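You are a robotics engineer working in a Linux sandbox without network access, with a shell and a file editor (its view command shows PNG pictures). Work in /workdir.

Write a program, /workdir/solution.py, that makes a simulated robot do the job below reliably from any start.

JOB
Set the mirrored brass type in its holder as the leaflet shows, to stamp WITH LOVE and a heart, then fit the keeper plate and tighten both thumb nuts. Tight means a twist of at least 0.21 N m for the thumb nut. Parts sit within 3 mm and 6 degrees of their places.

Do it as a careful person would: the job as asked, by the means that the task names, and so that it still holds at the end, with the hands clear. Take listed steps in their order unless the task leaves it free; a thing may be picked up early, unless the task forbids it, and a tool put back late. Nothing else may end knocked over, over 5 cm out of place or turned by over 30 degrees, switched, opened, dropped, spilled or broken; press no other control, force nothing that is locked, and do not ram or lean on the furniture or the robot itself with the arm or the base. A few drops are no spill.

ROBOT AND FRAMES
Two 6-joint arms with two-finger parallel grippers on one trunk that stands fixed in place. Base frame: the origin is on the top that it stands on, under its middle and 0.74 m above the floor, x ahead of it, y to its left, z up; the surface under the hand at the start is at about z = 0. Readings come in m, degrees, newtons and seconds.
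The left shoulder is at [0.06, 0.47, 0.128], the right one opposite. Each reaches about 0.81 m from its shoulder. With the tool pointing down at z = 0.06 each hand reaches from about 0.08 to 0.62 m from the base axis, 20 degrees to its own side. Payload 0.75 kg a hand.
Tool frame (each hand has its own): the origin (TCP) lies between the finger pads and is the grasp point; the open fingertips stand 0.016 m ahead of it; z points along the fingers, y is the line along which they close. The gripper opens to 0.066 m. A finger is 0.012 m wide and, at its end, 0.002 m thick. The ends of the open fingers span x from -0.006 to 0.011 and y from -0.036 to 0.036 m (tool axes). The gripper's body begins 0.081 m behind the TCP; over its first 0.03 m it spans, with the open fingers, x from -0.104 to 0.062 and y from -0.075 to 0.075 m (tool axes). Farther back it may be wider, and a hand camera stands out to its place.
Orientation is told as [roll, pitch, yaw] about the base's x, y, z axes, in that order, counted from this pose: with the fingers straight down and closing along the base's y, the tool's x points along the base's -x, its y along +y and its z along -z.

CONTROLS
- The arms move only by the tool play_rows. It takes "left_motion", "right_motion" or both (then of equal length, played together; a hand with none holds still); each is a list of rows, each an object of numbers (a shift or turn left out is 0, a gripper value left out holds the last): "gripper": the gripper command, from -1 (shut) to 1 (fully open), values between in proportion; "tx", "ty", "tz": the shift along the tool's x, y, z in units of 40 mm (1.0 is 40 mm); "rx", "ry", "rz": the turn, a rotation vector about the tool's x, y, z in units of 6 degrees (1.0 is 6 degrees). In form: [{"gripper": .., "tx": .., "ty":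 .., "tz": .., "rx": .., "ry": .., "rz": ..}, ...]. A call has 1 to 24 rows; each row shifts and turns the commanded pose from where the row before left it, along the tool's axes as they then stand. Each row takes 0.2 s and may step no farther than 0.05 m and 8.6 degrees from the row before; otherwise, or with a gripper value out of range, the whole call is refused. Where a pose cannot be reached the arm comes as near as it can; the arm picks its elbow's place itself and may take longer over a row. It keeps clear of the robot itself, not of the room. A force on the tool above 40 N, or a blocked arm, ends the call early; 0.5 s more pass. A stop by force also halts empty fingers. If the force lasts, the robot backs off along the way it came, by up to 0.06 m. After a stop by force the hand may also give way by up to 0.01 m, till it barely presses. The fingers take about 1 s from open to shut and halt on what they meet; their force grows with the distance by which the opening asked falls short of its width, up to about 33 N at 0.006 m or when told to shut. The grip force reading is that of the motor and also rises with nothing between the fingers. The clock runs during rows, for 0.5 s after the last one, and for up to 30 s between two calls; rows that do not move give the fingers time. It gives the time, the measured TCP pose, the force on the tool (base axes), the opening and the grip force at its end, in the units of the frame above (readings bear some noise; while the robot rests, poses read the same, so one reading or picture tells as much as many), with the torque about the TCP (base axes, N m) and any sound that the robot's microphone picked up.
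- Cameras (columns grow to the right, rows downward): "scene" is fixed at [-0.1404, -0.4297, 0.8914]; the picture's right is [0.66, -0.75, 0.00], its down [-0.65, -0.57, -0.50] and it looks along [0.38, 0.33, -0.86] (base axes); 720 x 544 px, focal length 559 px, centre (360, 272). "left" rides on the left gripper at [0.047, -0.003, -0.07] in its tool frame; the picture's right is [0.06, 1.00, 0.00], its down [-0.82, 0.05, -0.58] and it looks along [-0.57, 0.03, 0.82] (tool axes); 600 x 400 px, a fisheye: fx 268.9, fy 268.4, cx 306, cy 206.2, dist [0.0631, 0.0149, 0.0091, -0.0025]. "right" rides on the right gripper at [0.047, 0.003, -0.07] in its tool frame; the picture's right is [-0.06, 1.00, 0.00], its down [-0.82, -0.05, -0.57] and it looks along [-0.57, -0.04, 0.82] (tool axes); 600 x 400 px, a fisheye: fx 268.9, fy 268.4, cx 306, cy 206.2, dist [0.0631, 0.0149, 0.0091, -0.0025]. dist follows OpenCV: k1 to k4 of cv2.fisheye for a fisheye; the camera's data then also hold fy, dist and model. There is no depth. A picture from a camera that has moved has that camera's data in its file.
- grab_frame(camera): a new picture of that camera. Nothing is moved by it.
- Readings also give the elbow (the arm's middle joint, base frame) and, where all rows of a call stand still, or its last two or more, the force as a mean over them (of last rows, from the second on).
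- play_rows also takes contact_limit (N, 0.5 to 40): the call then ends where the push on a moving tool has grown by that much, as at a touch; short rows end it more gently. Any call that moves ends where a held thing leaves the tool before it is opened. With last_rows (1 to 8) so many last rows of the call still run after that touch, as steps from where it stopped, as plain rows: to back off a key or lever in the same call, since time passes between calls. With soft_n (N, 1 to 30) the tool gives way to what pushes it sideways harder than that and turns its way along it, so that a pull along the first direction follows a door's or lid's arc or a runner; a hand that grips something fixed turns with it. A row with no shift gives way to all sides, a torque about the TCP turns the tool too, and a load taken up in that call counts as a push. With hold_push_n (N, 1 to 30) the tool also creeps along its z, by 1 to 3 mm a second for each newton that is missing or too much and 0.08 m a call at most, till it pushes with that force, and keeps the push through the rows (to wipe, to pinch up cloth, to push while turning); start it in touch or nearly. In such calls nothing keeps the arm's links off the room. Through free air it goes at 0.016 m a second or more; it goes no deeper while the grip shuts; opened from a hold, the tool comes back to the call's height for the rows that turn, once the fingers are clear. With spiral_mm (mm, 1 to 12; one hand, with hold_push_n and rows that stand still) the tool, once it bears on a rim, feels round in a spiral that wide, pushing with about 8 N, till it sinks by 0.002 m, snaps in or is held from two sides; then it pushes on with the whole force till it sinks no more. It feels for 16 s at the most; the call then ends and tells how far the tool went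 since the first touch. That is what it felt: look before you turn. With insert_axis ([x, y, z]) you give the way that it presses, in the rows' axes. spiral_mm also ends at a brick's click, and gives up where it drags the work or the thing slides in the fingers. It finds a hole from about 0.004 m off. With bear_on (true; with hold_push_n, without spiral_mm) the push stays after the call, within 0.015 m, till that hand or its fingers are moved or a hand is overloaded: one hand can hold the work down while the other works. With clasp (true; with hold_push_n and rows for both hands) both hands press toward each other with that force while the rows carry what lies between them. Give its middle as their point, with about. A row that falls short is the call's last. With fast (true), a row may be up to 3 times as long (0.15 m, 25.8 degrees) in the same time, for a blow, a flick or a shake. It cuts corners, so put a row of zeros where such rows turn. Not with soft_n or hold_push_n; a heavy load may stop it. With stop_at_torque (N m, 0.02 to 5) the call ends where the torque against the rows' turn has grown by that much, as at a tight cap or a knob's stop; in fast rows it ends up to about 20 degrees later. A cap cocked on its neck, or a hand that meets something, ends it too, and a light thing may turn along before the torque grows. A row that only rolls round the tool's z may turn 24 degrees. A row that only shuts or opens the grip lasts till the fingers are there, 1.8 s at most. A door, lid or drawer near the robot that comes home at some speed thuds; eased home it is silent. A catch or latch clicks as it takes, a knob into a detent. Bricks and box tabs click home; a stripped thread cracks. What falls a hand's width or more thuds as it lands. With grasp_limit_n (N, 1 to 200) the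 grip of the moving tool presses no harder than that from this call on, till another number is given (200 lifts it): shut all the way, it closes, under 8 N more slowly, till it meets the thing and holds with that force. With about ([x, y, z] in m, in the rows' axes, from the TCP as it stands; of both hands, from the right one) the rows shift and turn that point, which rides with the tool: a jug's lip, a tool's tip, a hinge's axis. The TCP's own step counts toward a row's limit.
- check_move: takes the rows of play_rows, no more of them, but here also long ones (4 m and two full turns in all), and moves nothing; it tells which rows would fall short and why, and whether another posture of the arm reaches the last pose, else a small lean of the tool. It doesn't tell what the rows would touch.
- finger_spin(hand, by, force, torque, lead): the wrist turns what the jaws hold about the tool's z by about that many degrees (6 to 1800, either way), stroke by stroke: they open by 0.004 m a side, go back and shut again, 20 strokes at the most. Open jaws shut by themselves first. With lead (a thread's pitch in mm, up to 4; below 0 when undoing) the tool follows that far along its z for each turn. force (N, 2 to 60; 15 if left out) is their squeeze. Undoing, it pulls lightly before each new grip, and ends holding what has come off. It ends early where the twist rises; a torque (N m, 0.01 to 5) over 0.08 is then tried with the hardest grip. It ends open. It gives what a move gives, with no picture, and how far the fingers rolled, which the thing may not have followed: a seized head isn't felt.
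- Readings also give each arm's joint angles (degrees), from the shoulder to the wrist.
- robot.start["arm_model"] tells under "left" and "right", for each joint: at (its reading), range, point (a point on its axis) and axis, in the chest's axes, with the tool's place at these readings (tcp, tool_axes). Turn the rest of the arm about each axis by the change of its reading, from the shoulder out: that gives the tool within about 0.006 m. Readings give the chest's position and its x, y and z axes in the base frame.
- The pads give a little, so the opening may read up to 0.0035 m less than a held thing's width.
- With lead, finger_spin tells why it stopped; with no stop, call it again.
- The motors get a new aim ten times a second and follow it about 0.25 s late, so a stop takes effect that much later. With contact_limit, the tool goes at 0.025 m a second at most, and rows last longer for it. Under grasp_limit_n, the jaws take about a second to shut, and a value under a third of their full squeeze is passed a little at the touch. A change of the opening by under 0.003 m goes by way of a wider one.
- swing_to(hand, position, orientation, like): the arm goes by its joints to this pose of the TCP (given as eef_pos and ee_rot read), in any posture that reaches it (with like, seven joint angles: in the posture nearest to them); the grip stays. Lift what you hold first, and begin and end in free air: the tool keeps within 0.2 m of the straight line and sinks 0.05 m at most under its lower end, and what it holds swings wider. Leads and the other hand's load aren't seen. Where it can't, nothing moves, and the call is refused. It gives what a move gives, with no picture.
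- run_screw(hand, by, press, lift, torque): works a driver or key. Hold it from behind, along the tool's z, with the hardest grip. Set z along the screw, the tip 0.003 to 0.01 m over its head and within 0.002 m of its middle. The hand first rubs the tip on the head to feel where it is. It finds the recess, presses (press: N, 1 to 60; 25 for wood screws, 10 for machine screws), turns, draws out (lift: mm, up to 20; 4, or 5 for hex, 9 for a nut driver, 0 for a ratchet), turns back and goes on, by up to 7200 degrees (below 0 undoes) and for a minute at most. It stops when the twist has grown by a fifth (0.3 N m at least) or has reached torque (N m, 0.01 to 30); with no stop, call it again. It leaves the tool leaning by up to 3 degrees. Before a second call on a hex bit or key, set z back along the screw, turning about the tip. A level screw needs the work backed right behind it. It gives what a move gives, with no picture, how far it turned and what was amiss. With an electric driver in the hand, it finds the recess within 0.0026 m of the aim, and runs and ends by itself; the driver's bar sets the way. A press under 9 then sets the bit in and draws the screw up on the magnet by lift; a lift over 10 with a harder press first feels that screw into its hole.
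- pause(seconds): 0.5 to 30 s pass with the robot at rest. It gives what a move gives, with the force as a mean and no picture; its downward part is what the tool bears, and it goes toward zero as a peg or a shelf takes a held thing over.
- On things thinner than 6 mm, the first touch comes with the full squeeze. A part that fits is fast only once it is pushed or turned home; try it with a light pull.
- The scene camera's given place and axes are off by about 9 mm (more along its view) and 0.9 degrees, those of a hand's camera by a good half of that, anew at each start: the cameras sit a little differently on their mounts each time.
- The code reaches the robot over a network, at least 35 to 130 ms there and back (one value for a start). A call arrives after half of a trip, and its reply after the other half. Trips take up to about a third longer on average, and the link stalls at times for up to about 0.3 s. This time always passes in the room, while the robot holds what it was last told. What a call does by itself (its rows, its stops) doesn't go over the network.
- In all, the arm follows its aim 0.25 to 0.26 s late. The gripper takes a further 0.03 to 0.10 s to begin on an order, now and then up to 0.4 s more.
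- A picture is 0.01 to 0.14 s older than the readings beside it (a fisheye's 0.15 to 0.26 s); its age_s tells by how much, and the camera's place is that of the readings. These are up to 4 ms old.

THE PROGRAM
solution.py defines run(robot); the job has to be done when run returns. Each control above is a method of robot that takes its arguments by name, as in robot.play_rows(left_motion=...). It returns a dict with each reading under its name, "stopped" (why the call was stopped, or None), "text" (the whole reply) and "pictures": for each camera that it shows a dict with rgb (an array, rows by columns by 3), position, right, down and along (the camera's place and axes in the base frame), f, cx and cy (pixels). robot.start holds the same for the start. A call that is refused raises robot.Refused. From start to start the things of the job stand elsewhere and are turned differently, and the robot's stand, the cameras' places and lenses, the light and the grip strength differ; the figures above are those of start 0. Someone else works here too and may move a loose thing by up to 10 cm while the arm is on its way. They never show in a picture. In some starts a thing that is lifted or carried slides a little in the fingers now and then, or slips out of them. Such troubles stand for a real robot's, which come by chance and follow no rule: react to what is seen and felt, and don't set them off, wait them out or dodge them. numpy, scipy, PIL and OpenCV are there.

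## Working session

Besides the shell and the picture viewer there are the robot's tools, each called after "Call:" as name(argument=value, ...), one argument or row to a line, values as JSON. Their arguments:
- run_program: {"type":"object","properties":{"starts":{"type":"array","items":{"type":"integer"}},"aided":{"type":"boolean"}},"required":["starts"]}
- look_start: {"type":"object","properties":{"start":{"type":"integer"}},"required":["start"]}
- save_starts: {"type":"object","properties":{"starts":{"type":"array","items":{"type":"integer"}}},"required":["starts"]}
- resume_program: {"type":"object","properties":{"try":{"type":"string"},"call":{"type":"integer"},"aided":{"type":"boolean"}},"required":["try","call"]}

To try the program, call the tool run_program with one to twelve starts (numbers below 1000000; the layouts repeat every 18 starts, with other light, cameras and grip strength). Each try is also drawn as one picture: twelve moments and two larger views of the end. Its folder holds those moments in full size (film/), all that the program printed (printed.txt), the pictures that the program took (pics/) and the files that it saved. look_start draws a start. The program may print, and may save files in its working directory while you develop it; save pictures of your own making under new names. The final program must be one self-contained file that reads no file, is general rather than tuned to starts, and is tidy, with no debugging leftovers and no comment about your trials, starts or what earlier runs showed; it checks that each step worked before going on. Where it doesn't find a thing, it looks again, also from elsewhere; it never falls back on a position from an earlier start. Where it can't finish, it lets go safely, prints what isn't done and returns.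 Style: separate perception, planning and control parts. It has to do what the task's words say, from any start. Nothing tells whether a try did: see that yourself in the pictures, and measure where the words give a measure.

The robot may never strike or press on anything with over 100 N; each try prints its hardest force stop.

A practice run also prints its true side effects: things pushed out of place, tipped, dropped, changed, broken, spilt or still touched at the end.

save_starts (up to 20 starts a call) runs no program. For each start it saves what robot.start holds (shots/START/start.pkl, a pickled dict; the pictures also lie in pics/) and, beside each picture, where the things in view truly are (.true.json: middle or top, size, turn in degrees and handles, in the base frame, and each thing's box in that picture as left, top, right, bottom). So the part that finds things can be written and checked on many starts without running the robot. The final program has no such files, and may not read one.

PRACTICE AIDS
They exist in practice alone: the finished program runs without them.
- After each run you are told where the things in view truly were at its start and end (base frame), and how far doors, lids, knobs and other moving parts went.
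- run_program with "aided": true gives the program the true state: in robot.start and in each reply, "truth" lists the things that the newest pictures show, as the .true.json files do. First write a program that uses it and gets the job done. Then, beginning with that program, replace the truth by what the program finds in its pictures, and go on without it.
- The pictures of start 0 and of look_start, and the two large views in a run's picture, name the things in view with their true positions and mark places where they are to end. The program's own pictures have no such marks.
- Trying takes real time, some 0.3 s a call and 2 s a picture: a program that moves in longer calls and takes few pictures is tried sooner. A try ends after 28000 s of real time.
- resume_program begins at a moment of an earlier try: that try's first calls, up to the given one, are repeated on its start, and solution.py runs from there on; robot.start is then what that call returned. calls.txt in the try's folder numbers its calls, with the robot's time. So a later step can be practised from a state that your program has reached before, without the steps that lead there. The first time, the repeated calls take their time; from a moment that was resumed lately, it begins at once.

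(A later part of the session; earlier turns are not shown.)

```bash
cd /workdir; cat src/a_geometry.py src/b_models.py
```

```text
"""Set mirrored brass type in its holder, fit the keeper plate and tighten both thumb nuts.

The file has five parts: geometry, the models of the things, perception, planning and control;
the job itself follows at the end. Lengths are in metres, angles in radians, poses are 4x4
matrices. The world frame has the table top at z = 0 and lies close to the robot's base frame.
"""
import copy
import functools
import itertools
import math

import cv2
import numpy as np

MM = 1e-3
DEG = math.pi / 180
UP = np.array([0.0, 0.0, 1.0])


class Setback(Exception):
    """A step did not work as planned."""


# ======================================================================================
# Geometry
# ======================================================================================

def rot_x(angle):
    c, s = math.cos(angle), math.sin(angle)
    return np.array([[1, 0, 0], [0, c, -s], [0, s, c]])


def rot_y(angle):
    c, s = math.cos(angle), math.sin(angle)
    return np.array([[c, 0, s], [0, 1, 0], [-s, 0, c]])


def rot_z(angle):
    c, s = math.cos(angle), math.sin(angle)
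    return np.array([[c, -s, 0], [s, c, 0], [0, 0, 1]])


def rotation(vector):
    return cv2.Rodrigues(np.asarray(vector, float))[0]


def rotation_vector(matrix):
    return cv2.Rodrigues(np.ascontiguousarray(matrix[:3, :3]))[0].ravel()


def pose(matrix=None, place=(0, 0, 0)):
    result = np.eye(4)
    if matrix is not None:
        result[:3, :3] = matrix
    result[:3, 3] = place
    return result


def shift(x, y, z):
    return pose(None, (x, y, z))


def raised(frame, height):
    return shift(0, 0, height) @ frame


def inverse(frame):
    return pose(frame[:3, :3].T, -frame[:3, :3].T @ frame[:3, 3])


def apply(frame, points):
    return np.asarray(points) @ frame[:3, :3].T + frame[:3, 3]


def step_pose(step):
    """The pose that a small step (shift, rotation vector) stands for."""
    return pose(rotation(step[3:6]), step[:3])


def step_between(first, second):
    """The step, in the axes of the first pose, that leads to the second."""
    change = inverse(first) @ second
    return np.concatenate([change[:3, 3], rotation_vector(change)])


def adjoint(frame):
    """Matrix that carries a small step from the axes of a frame to those of its parent."""
    matrix, (x, y, z) = frame[:3, :3], frame[:3, 3]
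    result = np.zeros((6, 6))
    result[:3, :3] = result[3:, 3:] = matrix
    result[:3, 3:] = np.array([[0, -z, y], [z, 0, -x], [-y, x, 0]]) @ matrix
    return result


def cross(a, b):
    return a[..., [1, 2, 0]] * b[..., [2, 0, 1]] - a[..., [2, 0, 1]] * b[..., [1, 2, 0]]


def length(vectors):
    return np.sqrt((np.asarray(vectors) ** 2).sum(-1))


def unit(vectors):
    return vectors / (length(vectors)[..., None] + 1e-12)


def wrap(angle):
    return (angle + math.pi) % (2 * math.pi) - math.pi


def heading(vector):
    return math.atan2(vector[1], vector[0])


def tilt_of(vector):
    """Angle between a unit vector and the vertical."""
    return math.acos(np.clip(vector[2], -1, 1))


def stiffness(*spreads):
    """Information matrix of independent values with these standard deviations."""
    return np.diag(1 / np.concatenate([np.atleast_1d(s) for s in spreads]) ** 2)


TOOL_DOWN = np.diag([-1.0, 1.0, -1.0])


def tool_pose(place, yaw=0.0, pitch=0.0, roll=0.0):
    """A tool pose from the angles in which the robot tells orientations."""
    return pose(rot_z(yaw) @ rot_y(pitch) @ rot_x(roll) @ TOOL_DOWN, place)


class Linkage:
    """The six-joint arm as its motors see it: waist, shoulder, elbow and a spherical wrist."""

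    def __init__(self, start, hand):
        model = start["arm_model"][hand]
        chest = pose(np.array(start["chest axes"]).T, start["chest position"])
        points, tcp = apply(chest, model["point"]), apply(chest, model["tcp"])
        self.shoulder = points[1]
        self.links = length(np.diff([points[1], points[3], points[5], tcp], axis=0))
        self.limits = np.array(model["range"])[[0, 1, 3, 4, 5, 6]] * DEG
        self.limits[1] += 11.2 * DEG  # the upper arm is cranked by this angle
        self.limits[2] = 24 * DEG, 160 * DEG  # leaves a centimetre of reach for corrections
        self.limits[4, 0] = 18 * DEG  # keeps the wrist out of its singular posture

    def chain(self, joints):
        """Tool pose, and a point and the direction of each joint's axis."""
        waist = rot_z(joints[0])
        elbow = self.shoulder + self.links[0] * (waist @ rot_y(joints[1]))[:, 2]
        forearm = waist @ rot_y(joints[1] + joints[2]) @ rot_z(joints[3])
        wrist = elbow + self.links[1] * forearm[:, 2]
        tool = forearm @ rot_y(joints[4]) @ rot_z(joints[5])
        points = np.array([self.shoulder, self.shoulder, elbow, wrist, wrist, wrist])
        axes = np.array([UP, waist[:, 1], waist[:, 1], forearm[:, 2], forearm[:, 1], tool[:, 2]])
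        return pose(tool, wrist + self.links[2] * tool[:, 2]), points, axes

    def forward(self, joints):
        return self.chain(joints)[0]

    def jacobian(self, joints):
        """Step of the tool, in its own axes, for a turn of each joint."""
        tool, points, axes = self.chain(joints)
        return np.hstack([cross(axes, tool[:3, 3] - points) @ tool[:3, :3], axes @ tool[:3, :3]]).T

    def solve(self, tool):
        """Joint angles for a tool pose; beyond the reach the arm is given as nearly stretched."""
        upper, fore, hand = self.links
        offset = tool[:3, 3] - hand * tool[:3, 2] - self.shoulder
        waist = heading(offset)
        cosine = (offset @ offset - upper ** 2 - fore ** 2) / (2 * upper * fore)
        elbow = math.acos(min(0.975, max(-1.0, cosine)))
        lift = (math.atan2(math.hypot(offset[0], offset[1]), offset[2])
                - math.atan2(fore * math.sin(elbow), upper + fore * math.cos(elbow)))
        wrist = (rot_z(waist) @ rot_y(lift + elbow)).T @ tool[:3, :3]
        return np.array([waist, lift, elbow, heading(wrist[:, 2]), tilt_of(wrist[:, 2]),
                         math.atan2(wrist[2, 1], -wrist[2, 0])])

    def margin(self, joints):
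        """Angle that is left to the nearest joint limit."""
        return float(np.minimum(joints - self.limits[:, 0], self.limits[:, 1] - joints).min())


# ======================================================================================
# Models of the things
# ======================================================================================

GLYPH_TOP = 34 * MM  # height of a letter's face over the underside of its block
CORNERS = np.array(list(itertools.product((False, True), repeat=3)))


def box(half_x, half_y, bottom, top, x=0.0, y=0.0):
    """Lower and upper corner of a box whose measures are given in millimetres."""
    return np.array([[x - half_x, y - half_y, bottom], [x + half_x, y + half_y, top]]) * MM


def frame_boxes(half_x, half_y, inner_x, inner_y, bottom, top):
    """Four boxes round a rectangular opening."""
    sides = [box((half_x - inner_x) / 2, half_y, bottom, top, x=s * (half_x + inner_x) / 2)
             for s in (-1, 1)]
    ends = [box(inner_x, (half_y - inner_y) / 2, bottom, top, y=s * (half_y + inner_y) / 2)
            for s in (-1, 1)]
    return sides + ends


def box_distance(points, boxes):
    """Distance of each point from each box (the last axis); negative inside."""
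    points = np.asarray(points)[..., None, :]
    beyond = np.maximum(boxes[:, 0] - points, points - boxes[:, 1])
    return length(np.maximum(beyond, 0)) + np.minimum(beyond.max(-1), 0)


WOOD = np.array([186.0, 170.0, 136.0])  # the colour of the table


def warmth(colours):
    """High on wood and brass, low on steel and on the black keeper."""
    return (colours[..., 0] - colours[..., 2]) / (colours.sum(-1) + 30)


def redness(colours):
    """High on wood, low on the green mats."""
    return (colours[..., 0] - colours[..., 1]) / (colours.sum(-1) + 30)


def colourfulness(colours):
    """High on wood, brass and the mats, low on steel and on the black keeper."""
    return np.maximum(warmth(colours), -0.02 - redness(colours))


def yellowness(colours):
    """Zero on the table, and far higher on brass than on anything else."""
    return np.log((0.3 * colours[..., 0] + 0.7 * colours[..., 1] + 12) / (colours[..., 2] + 12)) - 0.235


def brightness(colours):
    return np.log(colours.mean(-1) + 30)


class Shape:
    """A thing made of boxes, with points along its edges.

    The cue is a measure of colour that rises where a ray leaves the thing's outline. Sides of
    steel mirror the table, so that only the edges of upper faces serve for a fine fit. A black
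    top does not count as part of the outline.
    """

    def __init__(self, boxes, spacing, cue, mirrors=True, black_top=False):
        self.boxes, self.cue, self.mirrors, self.black_top = np.array(boxes), cue, mirrors, black_top
        self.height = self.boxes[:, 1, 2].max()
        self.solid = self.boxes.copy()
        self.solid[-1, 1, 2] = GLYPH_TOP if black_top else self.solid[-1, 1, 2]
        points, tangents, upper = [], [], []
        for corners in self.boxes:
            for axis, first, second in itertools.product(range(3), (0, 1), (0, 1)):
                size = corners[1, axis] - corners[0, axis]
                count = round(size / np.broadcast_to(spacing, 3)[axis])
                share = np.empty((count, 3))
                share[:, axis] = (np.arange(count) + 0.5) / max(count, 1)
                share[:, (axis + 1) % 3], share[:, (axis + 2) % 3] = first, second
                points.append(corners[0] + share * (corners[1] - corners[0]))
                tangents.append(np.tile(np.eye(3)[axis], (count, 1)))
                upper.append(share[:, 2] == 1)
        self.points, self.tangents = np.vstack(points), np.vstack(tangents)
        self.upper = np.concatenate(upper)

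    def corners(self, grow=0.0):
        """The eight corners of each box; every second one is an upper corner."""
        return np.where(CORNERS, self.boxes[:, 1:] + grow, self.boxes[:, :1] - grow)

    def cast(self, origin, rays):
        """Distance at which each ray meets the thing (inf if never) and the face that it meets.

        A face is told by its axis, or by 3 if it is the black top.
        """
        spans = (self.boxes - origin) / (rays[:, None, None] + 1e-12)
        entries = np.minimum(spans[:, :, 0], spans[:, :, 1])
        enter, leave = entries.max(-1), np.maximum(spans[:, :, 0], spans[:, :, 1]).min(-1)
        enter = np.where((enter < leave) & (enter > 0), enter, np.inf)
        index, first = np.arange(len(rays)), enter.argmin(1)
        far, face = enter[index, first], entries[index, first].argmax(-1)
        if self.black_top:
            face[(face == 2) & (first == len(self.boxes) - 1) & (rays[:, 2] < 0)] = 3
        return far, face

    def outline(self, picture, where, fine):
        """The edges to be seen: points, pixels, outward normals and which are on the outline."""
        view = inverse(picture.camera) @ where
        eye = inverse(view)[:3, 3]
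        pixels = picture.lens.project(apply(view, self.points))
        along = picture.lens.project(apply(view, self.points + 1e-4 * self.tangents)) - pixels
        keep = np.flatnonzero(picture.shows(pixels) & (length(along) > 0.02)
                              & (self.upper | (not (fine and self.mirrors))))
        offsets = self.points[keep] - eye
        keep = keep[self.cast(eye, unit(offsets))[0] > length(offsets) - 2e-4]
        pixels, normals = pixels[keep], unit(along[keep])[:, ::-1] * [-1, 1]
        (far_a, face_a), (far_b, face_b) = (
            self.cast(eye, picture.lens.rays(pixels + s * normals) @ view[:3, :3]) for s in (1, -1))
        hit_a, hit_b = np.isfinite(far_a) & (face_a < 3), np.isfinite(far_b) & (face_b < 3)
        normals[hit_a & ~hit_b] *= -1
        jump = np.abs(np.where(hit_a, far_a, 0) - np.where(hit_b, far_b, 0)) > 4 * MM
        edge = (hit_a ^ hit_b) | (hit_a & hit_b & ((face_a != face_b) | jump))
        return self.points[keep][edge], pixels[edge], normals[edge], (hit_a ^ hit_b)[edge]


# The board, the keeper and the holder have their length along y and their underside at z = 0.
BOARD = box(120, 310, 0, 8)
MATS = Shape([box(82.5, 67.5, 8.29, 8.3, x=-22.5, y=s * 232.5) for s in (-1, 1)], 8 * MM, redness)
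KEEPER = Shape(frame_boxes(21, 127.6, 9, 73, 0, 5), 6 * MM, colourfulness)
HOLDER = Shape([box(27.7, 134.8, 0, 13.3)] + frame_boxes(22, 128.1, 11.8, 73.4, 13.3, 21.7), 8 * MM, warmth)
# To find the holder again, without and with the keeper on it, its short ends are given more weight.
OPEN_HOLDER, CLOSED_HOLDER = (Shape([*HOLDER.boxes, *keeper], np.array([2.5, 8, 8]) * MM, warmth)
                              for keeper in ([], frame_boxes(21, 127.6, 9, 73, 21.7, 27)))
RESTS = [box(33, 6, 8, 20, x=20, y=s * 88) for s in (-1, 1)]
STUDS = [box(3, 3, 22, 38, y=s * 112) for s in (-1, 1)]
HOLDER_HEIGHTS, KEEPER_HEIGHTS = (8 * MM, 3 * MM), (20 * MM, 7 * MM)  # at which they may lie
SLOT_HALF, WINDOW_HALF, STUD_OFFSET = 73 * MM, 9 * MM, 112 * MM
SLOT_FLOOR, RAIL_TOP, KEEPER_TOP, STUD_TOP = 14 * MM, 22 * MM, 27 * MM, 38 * MM
# The leaflet stands on its lower edge, which runs along y, and leans away from the robot.
LEAFLET = Shape([box(0.1, 210, 0, 297)], 10 * MM, warmth, mirrors=False)
LEAFLET_LEAN = pose(rot_y(27 * DEG))

# A block has its axes like the holder's when it is set; it is a foot with a narrower shank.
FOOT_HALF, SHANK_HALF, BLOCK_HALF, FOOT_TOP = 10 * MM, 8 * MM, 7 * MM, 7 * MM
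LETTER, BLANK = (Shape([box(9.85, 6.88, 0, 7.2), box(7.85, 6.88, 7.2, top)], 2 * MM,
                       lambda colours: -0.15 * yellowness(colours), False, top > 30)
                 for top in (30.7, 25.7))
ROW = ["W", "I", "T", "H", "blank", "L", "O", "V", "E", "heart"]  # from right to left
SYMMETRIC = {"I", "H", "O", "S", "N", "blank"}
PITCH = 14.3 * MM
NUT = Shape([box(14, 6, 0, 13), box(6, 14, 0, 13), box(10.5, 10.5, 0, 13)], 5 * MM, colourfulness)
NUT_RADIUS, NUT_BORE, COLLAR_RADIUS, COLLAR_TOP = 13.7 * MM, 3.3 * MM, 8 * MM, 3 * MM
# Points on the rims of the nut, which stands on a collar: angle, radius, height, and which way their face looks.
NUT_RIMS = np.array([(k * 360 / count * DEG, *rim) for count, *rim in (
    (36, NUT_RADIUS, NUT.height, 1), (36, NUT_RADIUS, COLLAR_TOP, -1), (24, COLLAR_RADIUS, 0, -1),
    (12, NUT_BORE, NUT.height, 1), (12, NUT_BORE, 0, -1)) for k in range(count)])
# The same for a stud, from its tip, with angles from the side that is seen: the tip, its chamfer and the flanks.
STUD_RIMS = np.array([(angle, 2, 0, 1) for angle in range(0, 360, 18)]
                     + [(angle, 3, -0.9, 1) for angle in range(90, 271, 12)]
                     + [(angle, 3, -depth, 0) for angle in (90, 270) for depth in range(2, 11)]) * [DEG, MM, MM, 1]
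THREAD, THREAD_LENGTH = 1 * MM, 6 * MM  # the pitch, and how high over the keeper a nut takes the thread


def arc(x, y, half_x, half_y, first, last):
    angles = np.linspace(first, last, 16) * DEG
    return list(zip(x + half_x * np.cos(angles), y + half_y * np.sin(angles)))


# The middle lines of the letters as they print, in millimetres.
STROKES = {
    "W": [[(-4.9, 6), (-2.7, -6), (0, 5.5), (2.7, -6), (4.9, 6)]],
    "I": [[(0, -6), (0, 6)]],
    "T": [[(0, -6), (0, 5)], [(-4.2, 5.2), (4.2, 5.2)]],
    "H": [[(-3.9, -6), (-3.9, 6)], [(3.9, -6), (3.9, 6)], [(-3.9, 0.1), (3.9, 0.1)]],
    "L": [[(-3.3, 6), (-3.3, -5.2), (3.6, -5.2)]],
    "O": [arc(0, 0, 4.6, 5.1, 0, 180) + arc(0, 0, 4.6, 5.1, 180, 360)],
    "V": [[(-4.4, 6), (0, -6), (4.4, 6)]],
    "E": [[(3.8, 5.2), (-3.7, 5.2), (-3.7, -5.2), (4, -5.2)], [(-3.7, 0.1), (3.2, 0.1)]],
    "heart": [[(0, -3.7)] + arc(2.8, 2.2, 2.1, 2.0, -45, 170) + arc(-2.8, 2.2, 2.1, 2.0, 10, 225)],
    "S": [arc(0, 2.6, 3.5, 2.5, 20, 255) + arc(0, -2.5, 3.9, 2.6, 80, -165)],
    "N": [[(-4, -6), (-4, 6), (-3.4, 6), (3.4, -6), (4, -6), (4, 6)]],
    "A": [[(-4.6, -6), (0, 6), (4.6, -6)], [(-3, -2), (3, -2)]],
}


class Glyph:
    """A mirrored letter on its block: a small picture of it, and points along its rim."""

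    CELL = 0.4 * MM

    def __init__(self, name):
        fine = np.zeros((164, 164), np.uint8)
        lines = [np.round(np.array(line) * 10 + 81.5).astype(np.int32) for line in STROKES[name]]
        cv2.polylines(fine, lines, False, 1, 24)
        if name == "heart":
            cv2.fillPoly(fine, lines, 1)
        fine[:22] = fine[-22:] = 0
        soft = cv2.GaussianBlur(fine.astype(np.float32), None, 5)
        self.image = cv2.resize(soft, (41, 41), interpolation=cv2.INTER_AREA)[4:-4, 4:-4]
        rim = np.vstack(cv2.findContours(fine, cv2.RETR_LIST, cv2.CHAIN_APPROX_NONE)[0])[::12, 0, ::-1]
        slope = np.stack(np.gradient(soft), -1)[rim[:, 0], rim[:, 1]]
        self.points = np.column_stack([(rim - 81.5) * 0.1 * MM, np.full(len(rim), GLYPH_TOP)])
        self.normals = np.column_stack([-unit(slope), np.zeros(len(rim))])


GLYPHS = {name: Glyph(name) for name in STROKES}

# Straight edges of a finger in the tool frame; y counts outward from the finger's tip.
FINGER_EDGES = np.array([[(-21.8, 5.6, -40), (-1.4, 0, 16)], [(-1.4, 0, 16), (8.4, 0, 16)],
                         [(8.4, 1.9, 16), (15.6, 17.5, -20)]]) * MM
FINGER_COVER = np.array([(-37, 9, -80), (-2.4, -1, 17), (9.5, -1, 17), (9.5, 3, 17), (18, 19, -18),
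                         (21, 21, -27), (21, 45, -31), (14, 70, -65)]) * MM


def finger_points():
    """Points on the skin of a finger; y counts outward from its tip."""
    points = []
    for z in 16, 12.5, 9, 5, 0, -6, -13, -20, -27, -32, -42, -55:
        back = 16 - z
        far, near = -1.4 - 0.364 * back, min(8.4 + 0.2 * back, 20)
        inner, outer = 0.1 * back, np.interp(back, (0, 36, 43, 48), (1.9, 17.5, 22, 42))
        points += [(x, y, z) for x in np.linspace(far, near, 4) for y in (inner, outer)]
        points += [(x, y, z) for x in (far, near) for y in np.linspace(inner, outer, 4)[1:3] if back > 10]
    return np.array(points) * MM


FINGER = finger_points()
# Balls (middle and radius) that hold the two cameras, the rail and the motor of the gripper.
PALM = np.array([(x, y, z, 12) for x, z in ((53, -72), (53, -95), (35, -72)) for y in (-10, 10)]
                + [(x, y, z, 15) for x, z in ((-92, -103), (-92, -125), (-65, -100)) for y in (-12, 12)]
                + [(0, y, -98, 22) for y in (-60, -30, 0, 30, 60)]
                + [(0, 0, z, 42) for z in (-130, -165, -200)]) * MM
POST_FOOT = [box(50, 28, 0, 50), box(28, 50, 0, 50), box(38, 38, 0, 100)]
POST, POST_LEAN = [box(26, 26, 0, 700)], pose(rot_y(-16 * DEG), (0, 0, 0.08))
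ARM_FOOT = [box(102, 45, 0, 22), box(45, 102, 0, 22), box(78, 78, 0, 22), box(62, 62, 0, 150),
            box(60, 60, 0, 80, x=-140)]
```

```bash
cd /workdir; cat src/c_vision.py src/d_calibrate.py
```

```text
# ======================================================================================
# Perception: pictures and edges
# ======================================================================================

class Lens:
    """A fisheye lens."""

    def __init__(self, data):
        self.focal = np.array([data["f"], data["fy"]])
        self.centre = np.array([data["cx"], data["cy"]])
        self.dist = data["dist"]
        self.angles = np.linspace(0, 1.5, 600)
        self.radii = self.bend(self.angles)

    def bend(self, angle):
        square, (k1, k2, k3, k4) = angle * angle, self.dist
        return angle * (1 + square * (k1 + square * (k2 + square * (k3 + square * k4))))

    def project(self, points):
        radius = np.hypot(points[..., 0], points[..., 1]) + 1e-12
        scale = self.bend(np.minimum(np.arctan2(radius, points[..., 2]), 1.5)) / radius
        return self.centre + self.focal * points[..., :2] * scale[..., None]

    def rays(self, pixels):
        flat = (pixels - self.centre) / self.focal
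        radius = length(flat)[..., None] + 1e-12
        angle = np.interp(radius, self.radii, self.angles)
        return np.concatenate([flat * np.sin(angle) / radius, np.cos(angle)], -1)


class Picture:
    """A hand camera's picture, with the state of the arm in which it was taken."""

    def __init__(self, rgb, eye, joints, opening):
        self.rgb, self.eye, self.lens = np.ascontiguousarray(rgb), eye, eye.lens
        self.joints, self.opening = joints, opening
        self.camera = eye.camera(joints)
        self.clear = np.ones(rgb.shape[:2], np.uint8)
        self.light = np.percentile(rgb[20:200:8, 60:540:8].mean(-1), 70)

    def cover_fingers(self):
        """Marks what the fingers and the rim of the lens hide."""
        self.clear[:] = 0
        cv2.circle(self.clear, tuple(int(v) for v in self.lens.centre), 325, 1, -1)
        self.clear[:4] = self.clear[-4:] = self.clear[:, :4] = self.clear[:, -4:] = 0
        share = np.linspace(0, 1, 5)[:, None, None]
        rim = (FINGER_COVER[:-1] * (1 - share) + FINGER_COVER[1:] * share).swapaxes(0, 1)
        for side in (-1, 1):
            points = (rim.reshape(-1, 3) + [0, self.opening / 2, 0]) * [1, side, 1]
            pixels = self.lens.project(apply(inverse(self.eye.mount), points))
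            corner = [[self.lens.centre[0] + side * 600, 600], [pixels[0, 0], 600]]
            cv2.fillPoly(self.clear, [np.round(np.vstack([pixels, corner])).astype(np.int32)], 0)

    def without(self, things):
        """A copy of the picture in which these things are covered."""
        picture = copy.copy(self)
        picture.clear = self.clear.copy()
        for thing in things:
            for corners in self.project(apply(thing.pose, thing.shape.corners(0.8 * MM))):
                cv2.fillConvexPoly(picture.clear, cv2.convexHull(np.round(corners).astype(np.int32)), 0)
        return picture

    def grain(self):
        """How clearly an edge passes near each pixel, as a vector that has twice the angle of its normal."""
        image = cv2.GaussianBlur(self.rgb.astype(np.float32), None, 0.7)
        across, down = cv2.Sobel(image, -1, 1, 0), cv2.Sobel(image, -1, 0, 1)
        grain = np.dstack([(across ** 2 - down ** 2).mean(-1), (2 * across * down).mean(-1)])
        return cv2.GaussianBlur(grain / (length(grain)[..., None] + 25 ** 2), None, 1)

    def project(self, points):
        return self.lens.project((points - self.camera[:3, 3]) @ self.camera[:3, :3])

    def rays(self, pixels):
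        return self.lens.rays(pixels) @ self.camera[:3, :3].T

    def shows(self, pixels):
        height, width = self.clear.shape
        return self.clear[np.clip(pixels[..., 1] + 0.5, 0, height - 1).astype(int),
                          np.clip(pixels[..., 0] + 0.5, 0, width - 1).astype(int)] > 0

    def sample(self, pixels):
        """Colours, without the camera's cast, at a two-dimensional array of pixels."""
        return cv2.remap(self.rgb, pixels.astype(np.float32), None, cv2.INTER_LINEAR,
                         borderMode=cv2.BORDER_REPLICATE) * self.eye.balance


def peaks(steps, values):
    """Place and height of the highest inner peak of each row; the height is 0 without a peak."""
    rows, best = np.arange(len(values)), values[:, 1:-1].argmax(1) + 1
    before, top, after = (values[rows, best + k] for k in (-1, 0, 1))
    fine = np.clip(0.5 * (before - after) / np.minimum(before - 2 * top + after, -1e-9), -1, 1)
    return (steps[best] + fine * (steps[1] - steps[0]),
            np.where((top >= before) & (top >= after), top, 0))


def seek_edges(picture, pixels, normals, reach, cue):
    """Looks along each normal for an edge: its offset in pixels and whether one was found."""
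    steps = np.arange(-reach - 1.5, reach + 1.6, 0.5)
    lines = pixels[:, None] + steps[:, None] * normals[:, None]
    along = 1.2 * normals[:, None, ::-1] * [1, -1]
    colours = (picture.sample(lines - along) + picture.sample(lines)
               + picture.sample(lines + along)) / 3
    change, steps = length(colours[:, 4:] - colours[:, :-4]), steps[2:-2]
    if cue is None:
        offsets, strength = peaks(steps, change)
        return offsets, strength > 12
    value = cue(colours)
    rough, rise = peaks(steps, (value[:, 4:] - value[:, :-4]) * (1 - 0.3 * (steps / reach) ** 2))
    offsets, strength = peaks(steps, change * (np.abs(steps - rough[:, None]) < 1.6))
    return np.where(strength > 0, offsets, rough), rise > 0.025


class Marks:
    """Edge points of a thing, each with the plane through the camera in which it was seen."""

    def __init__(self, picture, points, pixels, normals, reach, cue, weight=1.0):
        self.picture, self.sought = picture, len(points)
        self.points, self.planes, self.weight = points, points, weight
        if len(points):
            offsets, found = seek_edges(picture, pixels, normals, reach, cue)
            pixels = pixels + offsets[:, None] * normals
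            found &= picture.shows(pixels)
            pixels, along = pixels[found], normals[found, ::-1] * [1, -1]
            self.points = points[found]
            self.planes = unit(cross(picture.lens.rays(pixels), picture.lens.rays(pixels + along)))

    def errors(self, where):
        """Misses in pixels, and how they change with a step of the thing in its own axes."""
        view = inverse(self.picture.camera) @ where
        seen = apply(view, self.points)
        planes = self.planes * (self.picture.lens.focal[0] / length(seen))[:, None]
        own = planes @ view[:3, :3]
        return (planes * seen).sum(1), np.hstack([own, cross(self.points, own)])

    def equations(self, where, scale):
        """Robustly weighted normal equations for a step of the thing."""
        errors, slopes = self.errors(where)
        weighted = slopes.T * (self.weight / (1 + (errors / scale) ** 2) ** 2 / scale ** 2)
        return weighted @ slopes, weighted @ errors

    def hits(self, where, within=1.0):
        return int((np.abs(self.errors(where)[0]) < within).sum())


def mark_shape(picture, shape, where, reach):
    """Seeks the outline of a shape, and its inner edges too once the pose is nearly right."""
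    points, pixels, normals, outer = shape.outline(picture, where, reach <= 3 or shape is MATS)
    marks = [Marks(picture, points[outer], pixels[outer], normals[outer], reach, shape.cue)]
    if reach <= 3 and not outer.all():
        marks.append(Marks(picture, points[~outer], pixels[~outer], normals[~outer], 2.5, None, 0.5))
    return marks


def fit_edges(mark, where, reaches, trust):
    """Moves a thing onto its edges; gives its pose and the share of the edge points that fit.

    mark(pose, reach) gives the Marks; trust is the information matrix of the first pose.
    """
    first, marks = where, []
    for reach in reaches:
        marks = mark(where, reach)
        for _ in range(4):
            matrix, vector = trust.copy(), trust @ step_between(first, where)
            for group in marks:
                more = group.equations(where, max(reach / 4, 0.6))
                matrix, vector = matrix + more[0], vector + more[1]
            where = where @ step_pose(-np.linalg.solve(matrix, vector))
    return where, sum(m.hits(where) for m in marks) / max(sum(m.sought for m in marks), 20)


def fit_shape(pictures, shape, where, reaches, trust):
    return fit_edges(lambda now, reach: [m for p in pictures for m in mark_shape(p, shape, now, reach)],
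                     where, reaches, trust)


def ground_grid(x_range, y_range, height, cell):
    xs, ys = (np.arange(*span, cell, dtype=np.float32) for span in (x_range, y_range))
    return np.stack(np.broadcast_arrays(xs[:, None], ys[None], np.float32(height)), -1)


# ======================================================================================
# Perception: where the hands truly are
# ======================================================================================

class Eye:
    """The true pose of a hand and of its camera as a function of the joint readings.

    The unknowns are a step of the arm's foot, an offset of each joint, a step of the tool
    on the wrist and the camera's mount on the tool.
    """

    TRUST = stiffness([3 * MM] * 3, [0.7 * DEG] * 3, [3 * DEG] * 6, [1.5 * MM] * 3, [0.3 * DEG] * 3)

    def __init__(self, linkage, data, tool):
        self.linkage, self.lens = linkage, Lens(data)
        axes = np.array([data["right"], data["down"], data["along"]]).T
        self.mount = inverse(tool) @ pose(rotation(rotation_vector(axes)), data["position"])
        self.foot = pose(None, linkage.shoulder)
        self.balance = np.ones(3, np.float32)  # the gains that take out the camera's colour cast
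        self.set(np.zeros(18))

    def set(self, values):
        self.values, self.offsets = values, values[6:12]
        self.base = self.foot @ step_pose(values[:6]) @ inverse(self.foot)
        self.flange = step_pose(values[12:])

    def tool(self, joints):
        return self.base @ self.linkage.forward(joints + self.offsets) @ self.flange

    def camera(self, joints):
        return self.tool(joints) @ self.mount

    def joints(self, tool):
        """The joint readings at which the tool truly has this pose."""
        return self.linkage.solve(inverse(self.base) @ tool @ inverse(self.flange)) - self.offsets

    def slopes(self, joints):
        """Step of the camera, in its own axes, for a change of each unknown."""
        to_camera = adjoint(inverse(self.mount))
        return np.hstack([adjoint(inverse(self.camera(joints)) @ self.foot),
                          to_camera @ self.linkage.jacobian(joints + self.offsets), to_camera])

    def fit_balance(self, pictures):
        """Finds the colour cast from pictures that mostly show the table."""
        colours = np.vstack([picture.rgb[20:180:8, 60:540:8].reshape(-1, 3) for picture in pictures]) + 1.0
        self.balance = np.float32(WOOD / WOOD[1] / np.median(colours / colours[:, 1:2], 0))

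    def fit_mount(self, pictures):
        """Finds the camera's place on the tool from the outline of the fingers."""
        def mark(tool, reach):
            marks = []
            for picture, side in itertools.product(pictures, (-1, 1)):
                edges = (FINGER_EDGES + [0, picture.opening / 2, 0]) * [1, side, 1]
                shares = np.linspace(0.1, 0.88, 10), np.linspace(0.25, 0.75, 4), np.linspace(0.1, 0.88, 10)
                points, ahead = (np.vstack([a + (s[:, None] + more) * (b - a) for (a, b), s in zip(edges, shares)])
                                 for more in (0, 0.01))
                pixels = picture.project(apply(tool, points))
                normals = unit(picture.project(apply(tool, ahead)) - pixels)[:, ::-1] * [side, -side]
                marks.append(Marks(picture, points, pixels, normals, reach,
                                   lambda colours: 0.1 * brightness(colours)))
            return marks

        for picture in pictures:
            picture.camera, picture.clear[:] = np.eye(4), 1
        tool, share = fit_edges(mark, inverse(self.mount), (36, 24, 12, 5, 3),
                                stiffness([5 * MM] * 3, [0.3 * DEG] * 3))
        self.mount = inverse(tool)
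        return share


def footprint(boxes, yaw, cell, half, grow=0.0):
    """Top view of boxes as a 0/1 picture whose rows run along x, centred on the origin."""
    rows, columns = (round(h / cell) for h in half)
    canvas = np.zeros((2 * rows + 1, 2 * columns + 1), np.float32)
    for low, high in boxes:
        low, high = low[:2] - grow, high[:2] + grow
        corners = np.array([low, (low[0], high[1]), high, (high[0], low[1])]) @ rot_z(yaw)[:2, :2].T
        corners = (corners / cell + [rows, columns])[:, ::-1]
        cv2.fillConvexPoly(canvas, np.round(corners * 16).astype(np.int32), 1.0, shift=4)
    return canvas


def match_footprint(votes, grid, boxes, yaws, half, band):
    """Best planar pose of a footprint on a map that is positive on the thing, negative off it."""
    cell, best = float(grid[1, 0, 0] - grid[0, 0, 0]), (-np.inf, None)
    for yaw in yaws:
        inner = footprint(boxes, yaw, cell, half)
        template = 2 * inner - footprint(boxes, yaw, cell, half, band)
        scores = cv2.matchTemplate(votes, template / np.abs(template).sum(), cv2.TM_CCORR)
        row, column = np.unravel_index(scores.argmax(), scores.shape)
        if scores[row, column] > best[0]:
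            x, y, _ = grid[row + inner.shape[0] // 2, column + inner.shape[1] // 2]
            best = float(scores[row, column]), pose(rot_z(yaw), (x, y, 0))
    return best


def vote_map(pictures, grid, judge):
    """Mean of a judgement of colours, from -1 to 1, over the pictures that show each grid point."""
    total, count = 0, 0
    for picture in pictures:
        pixels = picture.project(grid)
        shown = picture.shows(pixels)
        total, count = total + judge(picture.sample(pixels)) * shown, count + shown
    return (total / np.maximum(count, 1)).astype(np.float32)


def green_vote(colours):
    return np.clip((-0.07 - redness(colours)) / 0.02, -1, 1)


def grey_vote(colours):
    return np.minimum(np.clip((0.05 - warmth(colours)) / 0.02, -1, 1), -green_vote(colours))


def mark_mats(picture):
    """Finds the mats in a picture whose camera pose is still rough: their pose and Marks."""
    grid = ground_grid((0.0, 0.5), (-0.5, 0.5), 8 * MM, 5 * MM)
    _, board = match_footprint(vote_map([picture], grid, green_vote), grid, MATS.boxes,
                               np.arange(-6, 7, 3) * DEG, (0.15, 0.34), 20 * MM)
    board, share = fit_shape([picture], MATS, board, (24, 12, 5),
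                             stiffness([20 * MM] * 3, [3 * DEG] * 3))
    marks = mark_shape(picture, MATS, board, 3)[0]
    return (board, marks) if share > 0.6 and marks.hits(board) >= 40 else None


def find_bar(pictures, shape, board, heights, skip=None, hints=()):
    """Finds the holder or the keeper, both long and grey, anywhere in front of the leaflet."""
    x, y, _ = board[:3, 3]
    grid = ground_grid((x - 0.36, x + 0.27), (y - 0.36, y + 0.36), heights[0] + 8 * MM, 4 * MM)
    votes = vote_map(pictures, grid, grey_vote)
    votes[(grid[..., 0] > x + 0.14) & (votes > 0)] = 0
    if skip is not None:
        votes[(np.abs(apply(inverse(skip), grid)[..., :2]) < HOLDER.boxes[0, 1, :2]).all(-1)] = -0.5
    score, where = match_footprint(votes, grid, shape.boxes, np.arange(-60, 61, 3) * DEG,
                                   (0.14, 0.15), 8 * MM)
    starts = [raised(where, height) for height in heights if score > 0.25] + list(hints)
    trust = stiffness([8 * MM] * 3, [2 * DEG, 5 * DEG, 3 * DEG])
    where, share = max((fit_shape(pictures, shape, start, (14, 8, 4, 3), trust) for start in starts),
                       key=lambda fit: fit[1], default=(None, 0))
    log('  bar', round(score, 2), round(share, 2))
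    return where if share > 0.35 else None


def adjust(eyes, poses, sightings, scales):
    """Fits the arms' unknowns and the poses of the things to all edges at once.

    poses maps names to poses, with "board" first; sightings are pairs of a name and Marks.
    Each picture may also stray a little from the arm's model.
    """
    pictures = list({id(m.picture): m.picture for _, m in sightings}.values())
    keys = [id(e) for e in eyes] + list(poses) + [id(p) for p in pictures]
    sizes = [18] * len(eyes) + [6] * (len(poses) + len(pictures))
    slot = {k: np.arange(end - size, end) for k, size, end in zip(keys, sizes, np.cumsum(sizes))}
    trust = np.zeros(sum(sizes))
    values = np.zeros(sum(sizes))
    for eye in eyes:
        trust[slot[id(eye)]], values[slot[id(eye)]] = np.diag(Eye.TRUST), eye.values
    for picture in pictures:
        trust[slot[id(picture)]] = np.diag(stiffness([0.2 * MM] * 3, [0.04 * DEG] * 3))
    loose = np.diag(stiffness([0.1] * 3, [1.0] * 3)).copy()
    for name in poses:
        trust[slot[name]] = loose
    trust[slot["board"][2:5]] = 1e12  # the board lies flat on the table
    first = dict(poses)
    for scale in scales:
        matrix, vector = np.diag(trust), trust * values
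        slopes = {}
        for picture in pictures:
            picture.camera = picture.eye.camera(picture.joints) @ step_pose(values[slot[id(picture)]])
            slopes[id(picture)] = np.hstack([picture.eye.slopes(picture.joints), np.eye(6)])
        for name, marks in sightings:
            picture = marks.picture
            local, pull = marks.equations(poses[name], scale)
            chain = np.hstack([np.eye(6), -adjoint(inverse(poses[name]) @ picture.camera)
                               @ slopes[id(picture)]])
            index = np.concatenate([slot[name], slot[id(picture.eye)], slot[id(picture)]])
            matrix[np.ix_(index, index)] += 0.2 * chain.T @ local @ chain
            vector[index] += 0.2 * chain.T @ pull
        values -= np.linalg.solve(matrix, vector)
        for eye in eyes:
            eye.set(values[slot[id(eye)]].copy())
        for name in poses:
            poses[name] = first[name] @ step_pose(values[slot[name]])
    for picture in pictures:
        picture.camera = picture.eye.camera(picture.joints) @ step_pose(values[slot[id(picture)]])


def calibrate(eyes, pictures):
    """Calibrates both arms on the mats, the holder and the keeper; gives their poses, or None."""
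    for eye in eyes:
        own = [p for p in pictures if p.eye is eye]
        if eye.fit_mount(own[:3]) < 0.6 and eye.fit_mount(own[3:6]) < 0.6:
            return None
        eye.fit_balance(own)
    for picture in pictures:
        picture.cover_fingers()
        picture.camera = picture.eye.camera(picture.joints)
    found = [f for f in map(mark_mats, pictures) if f]
    if any(sum(m.picture.eye is eye for _, m in found) < 3 for eye in eyes):
        return None
    poses = {"board": shift(*np.median([b[:2, 3] for b, _ in found], 0), 0)}
    adjust(eyes, poses, [("board", m) for _, m in found], (100, 50, 20, 8, 3, 1.5, 1))
    for picture in pictures:
        picture.camera = picture.eye.camera(picture.joints)
    clearest = [m.picture for _, m in found]
    poses["holder"] = find_bar(clearest, HOLDER, poses["board"], HOLDER_HEIGHTS)
    if poses["holder"] is None:
        return None
    poses["keeper"] = find_bar(clearest, KEEPER, poses["board"], KEEPER_HEIGHTS, poses["holder"])
    if poses["keeper"] is None:
        return None
    shapes = {"board": MATS, "holder": HOLDER, "keeper": KEEPER}
    for reach in (6, 3, 3):
        sightings = [(name, marks) for picture in pictures for name, shape in shapes.items()
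                     for marks in mark_shape(picture, shape, poses[name], reach)]
        adjust(eyes, poses, sightings, [max(reach / 4, 0.6)] * 3)
    return poses
```

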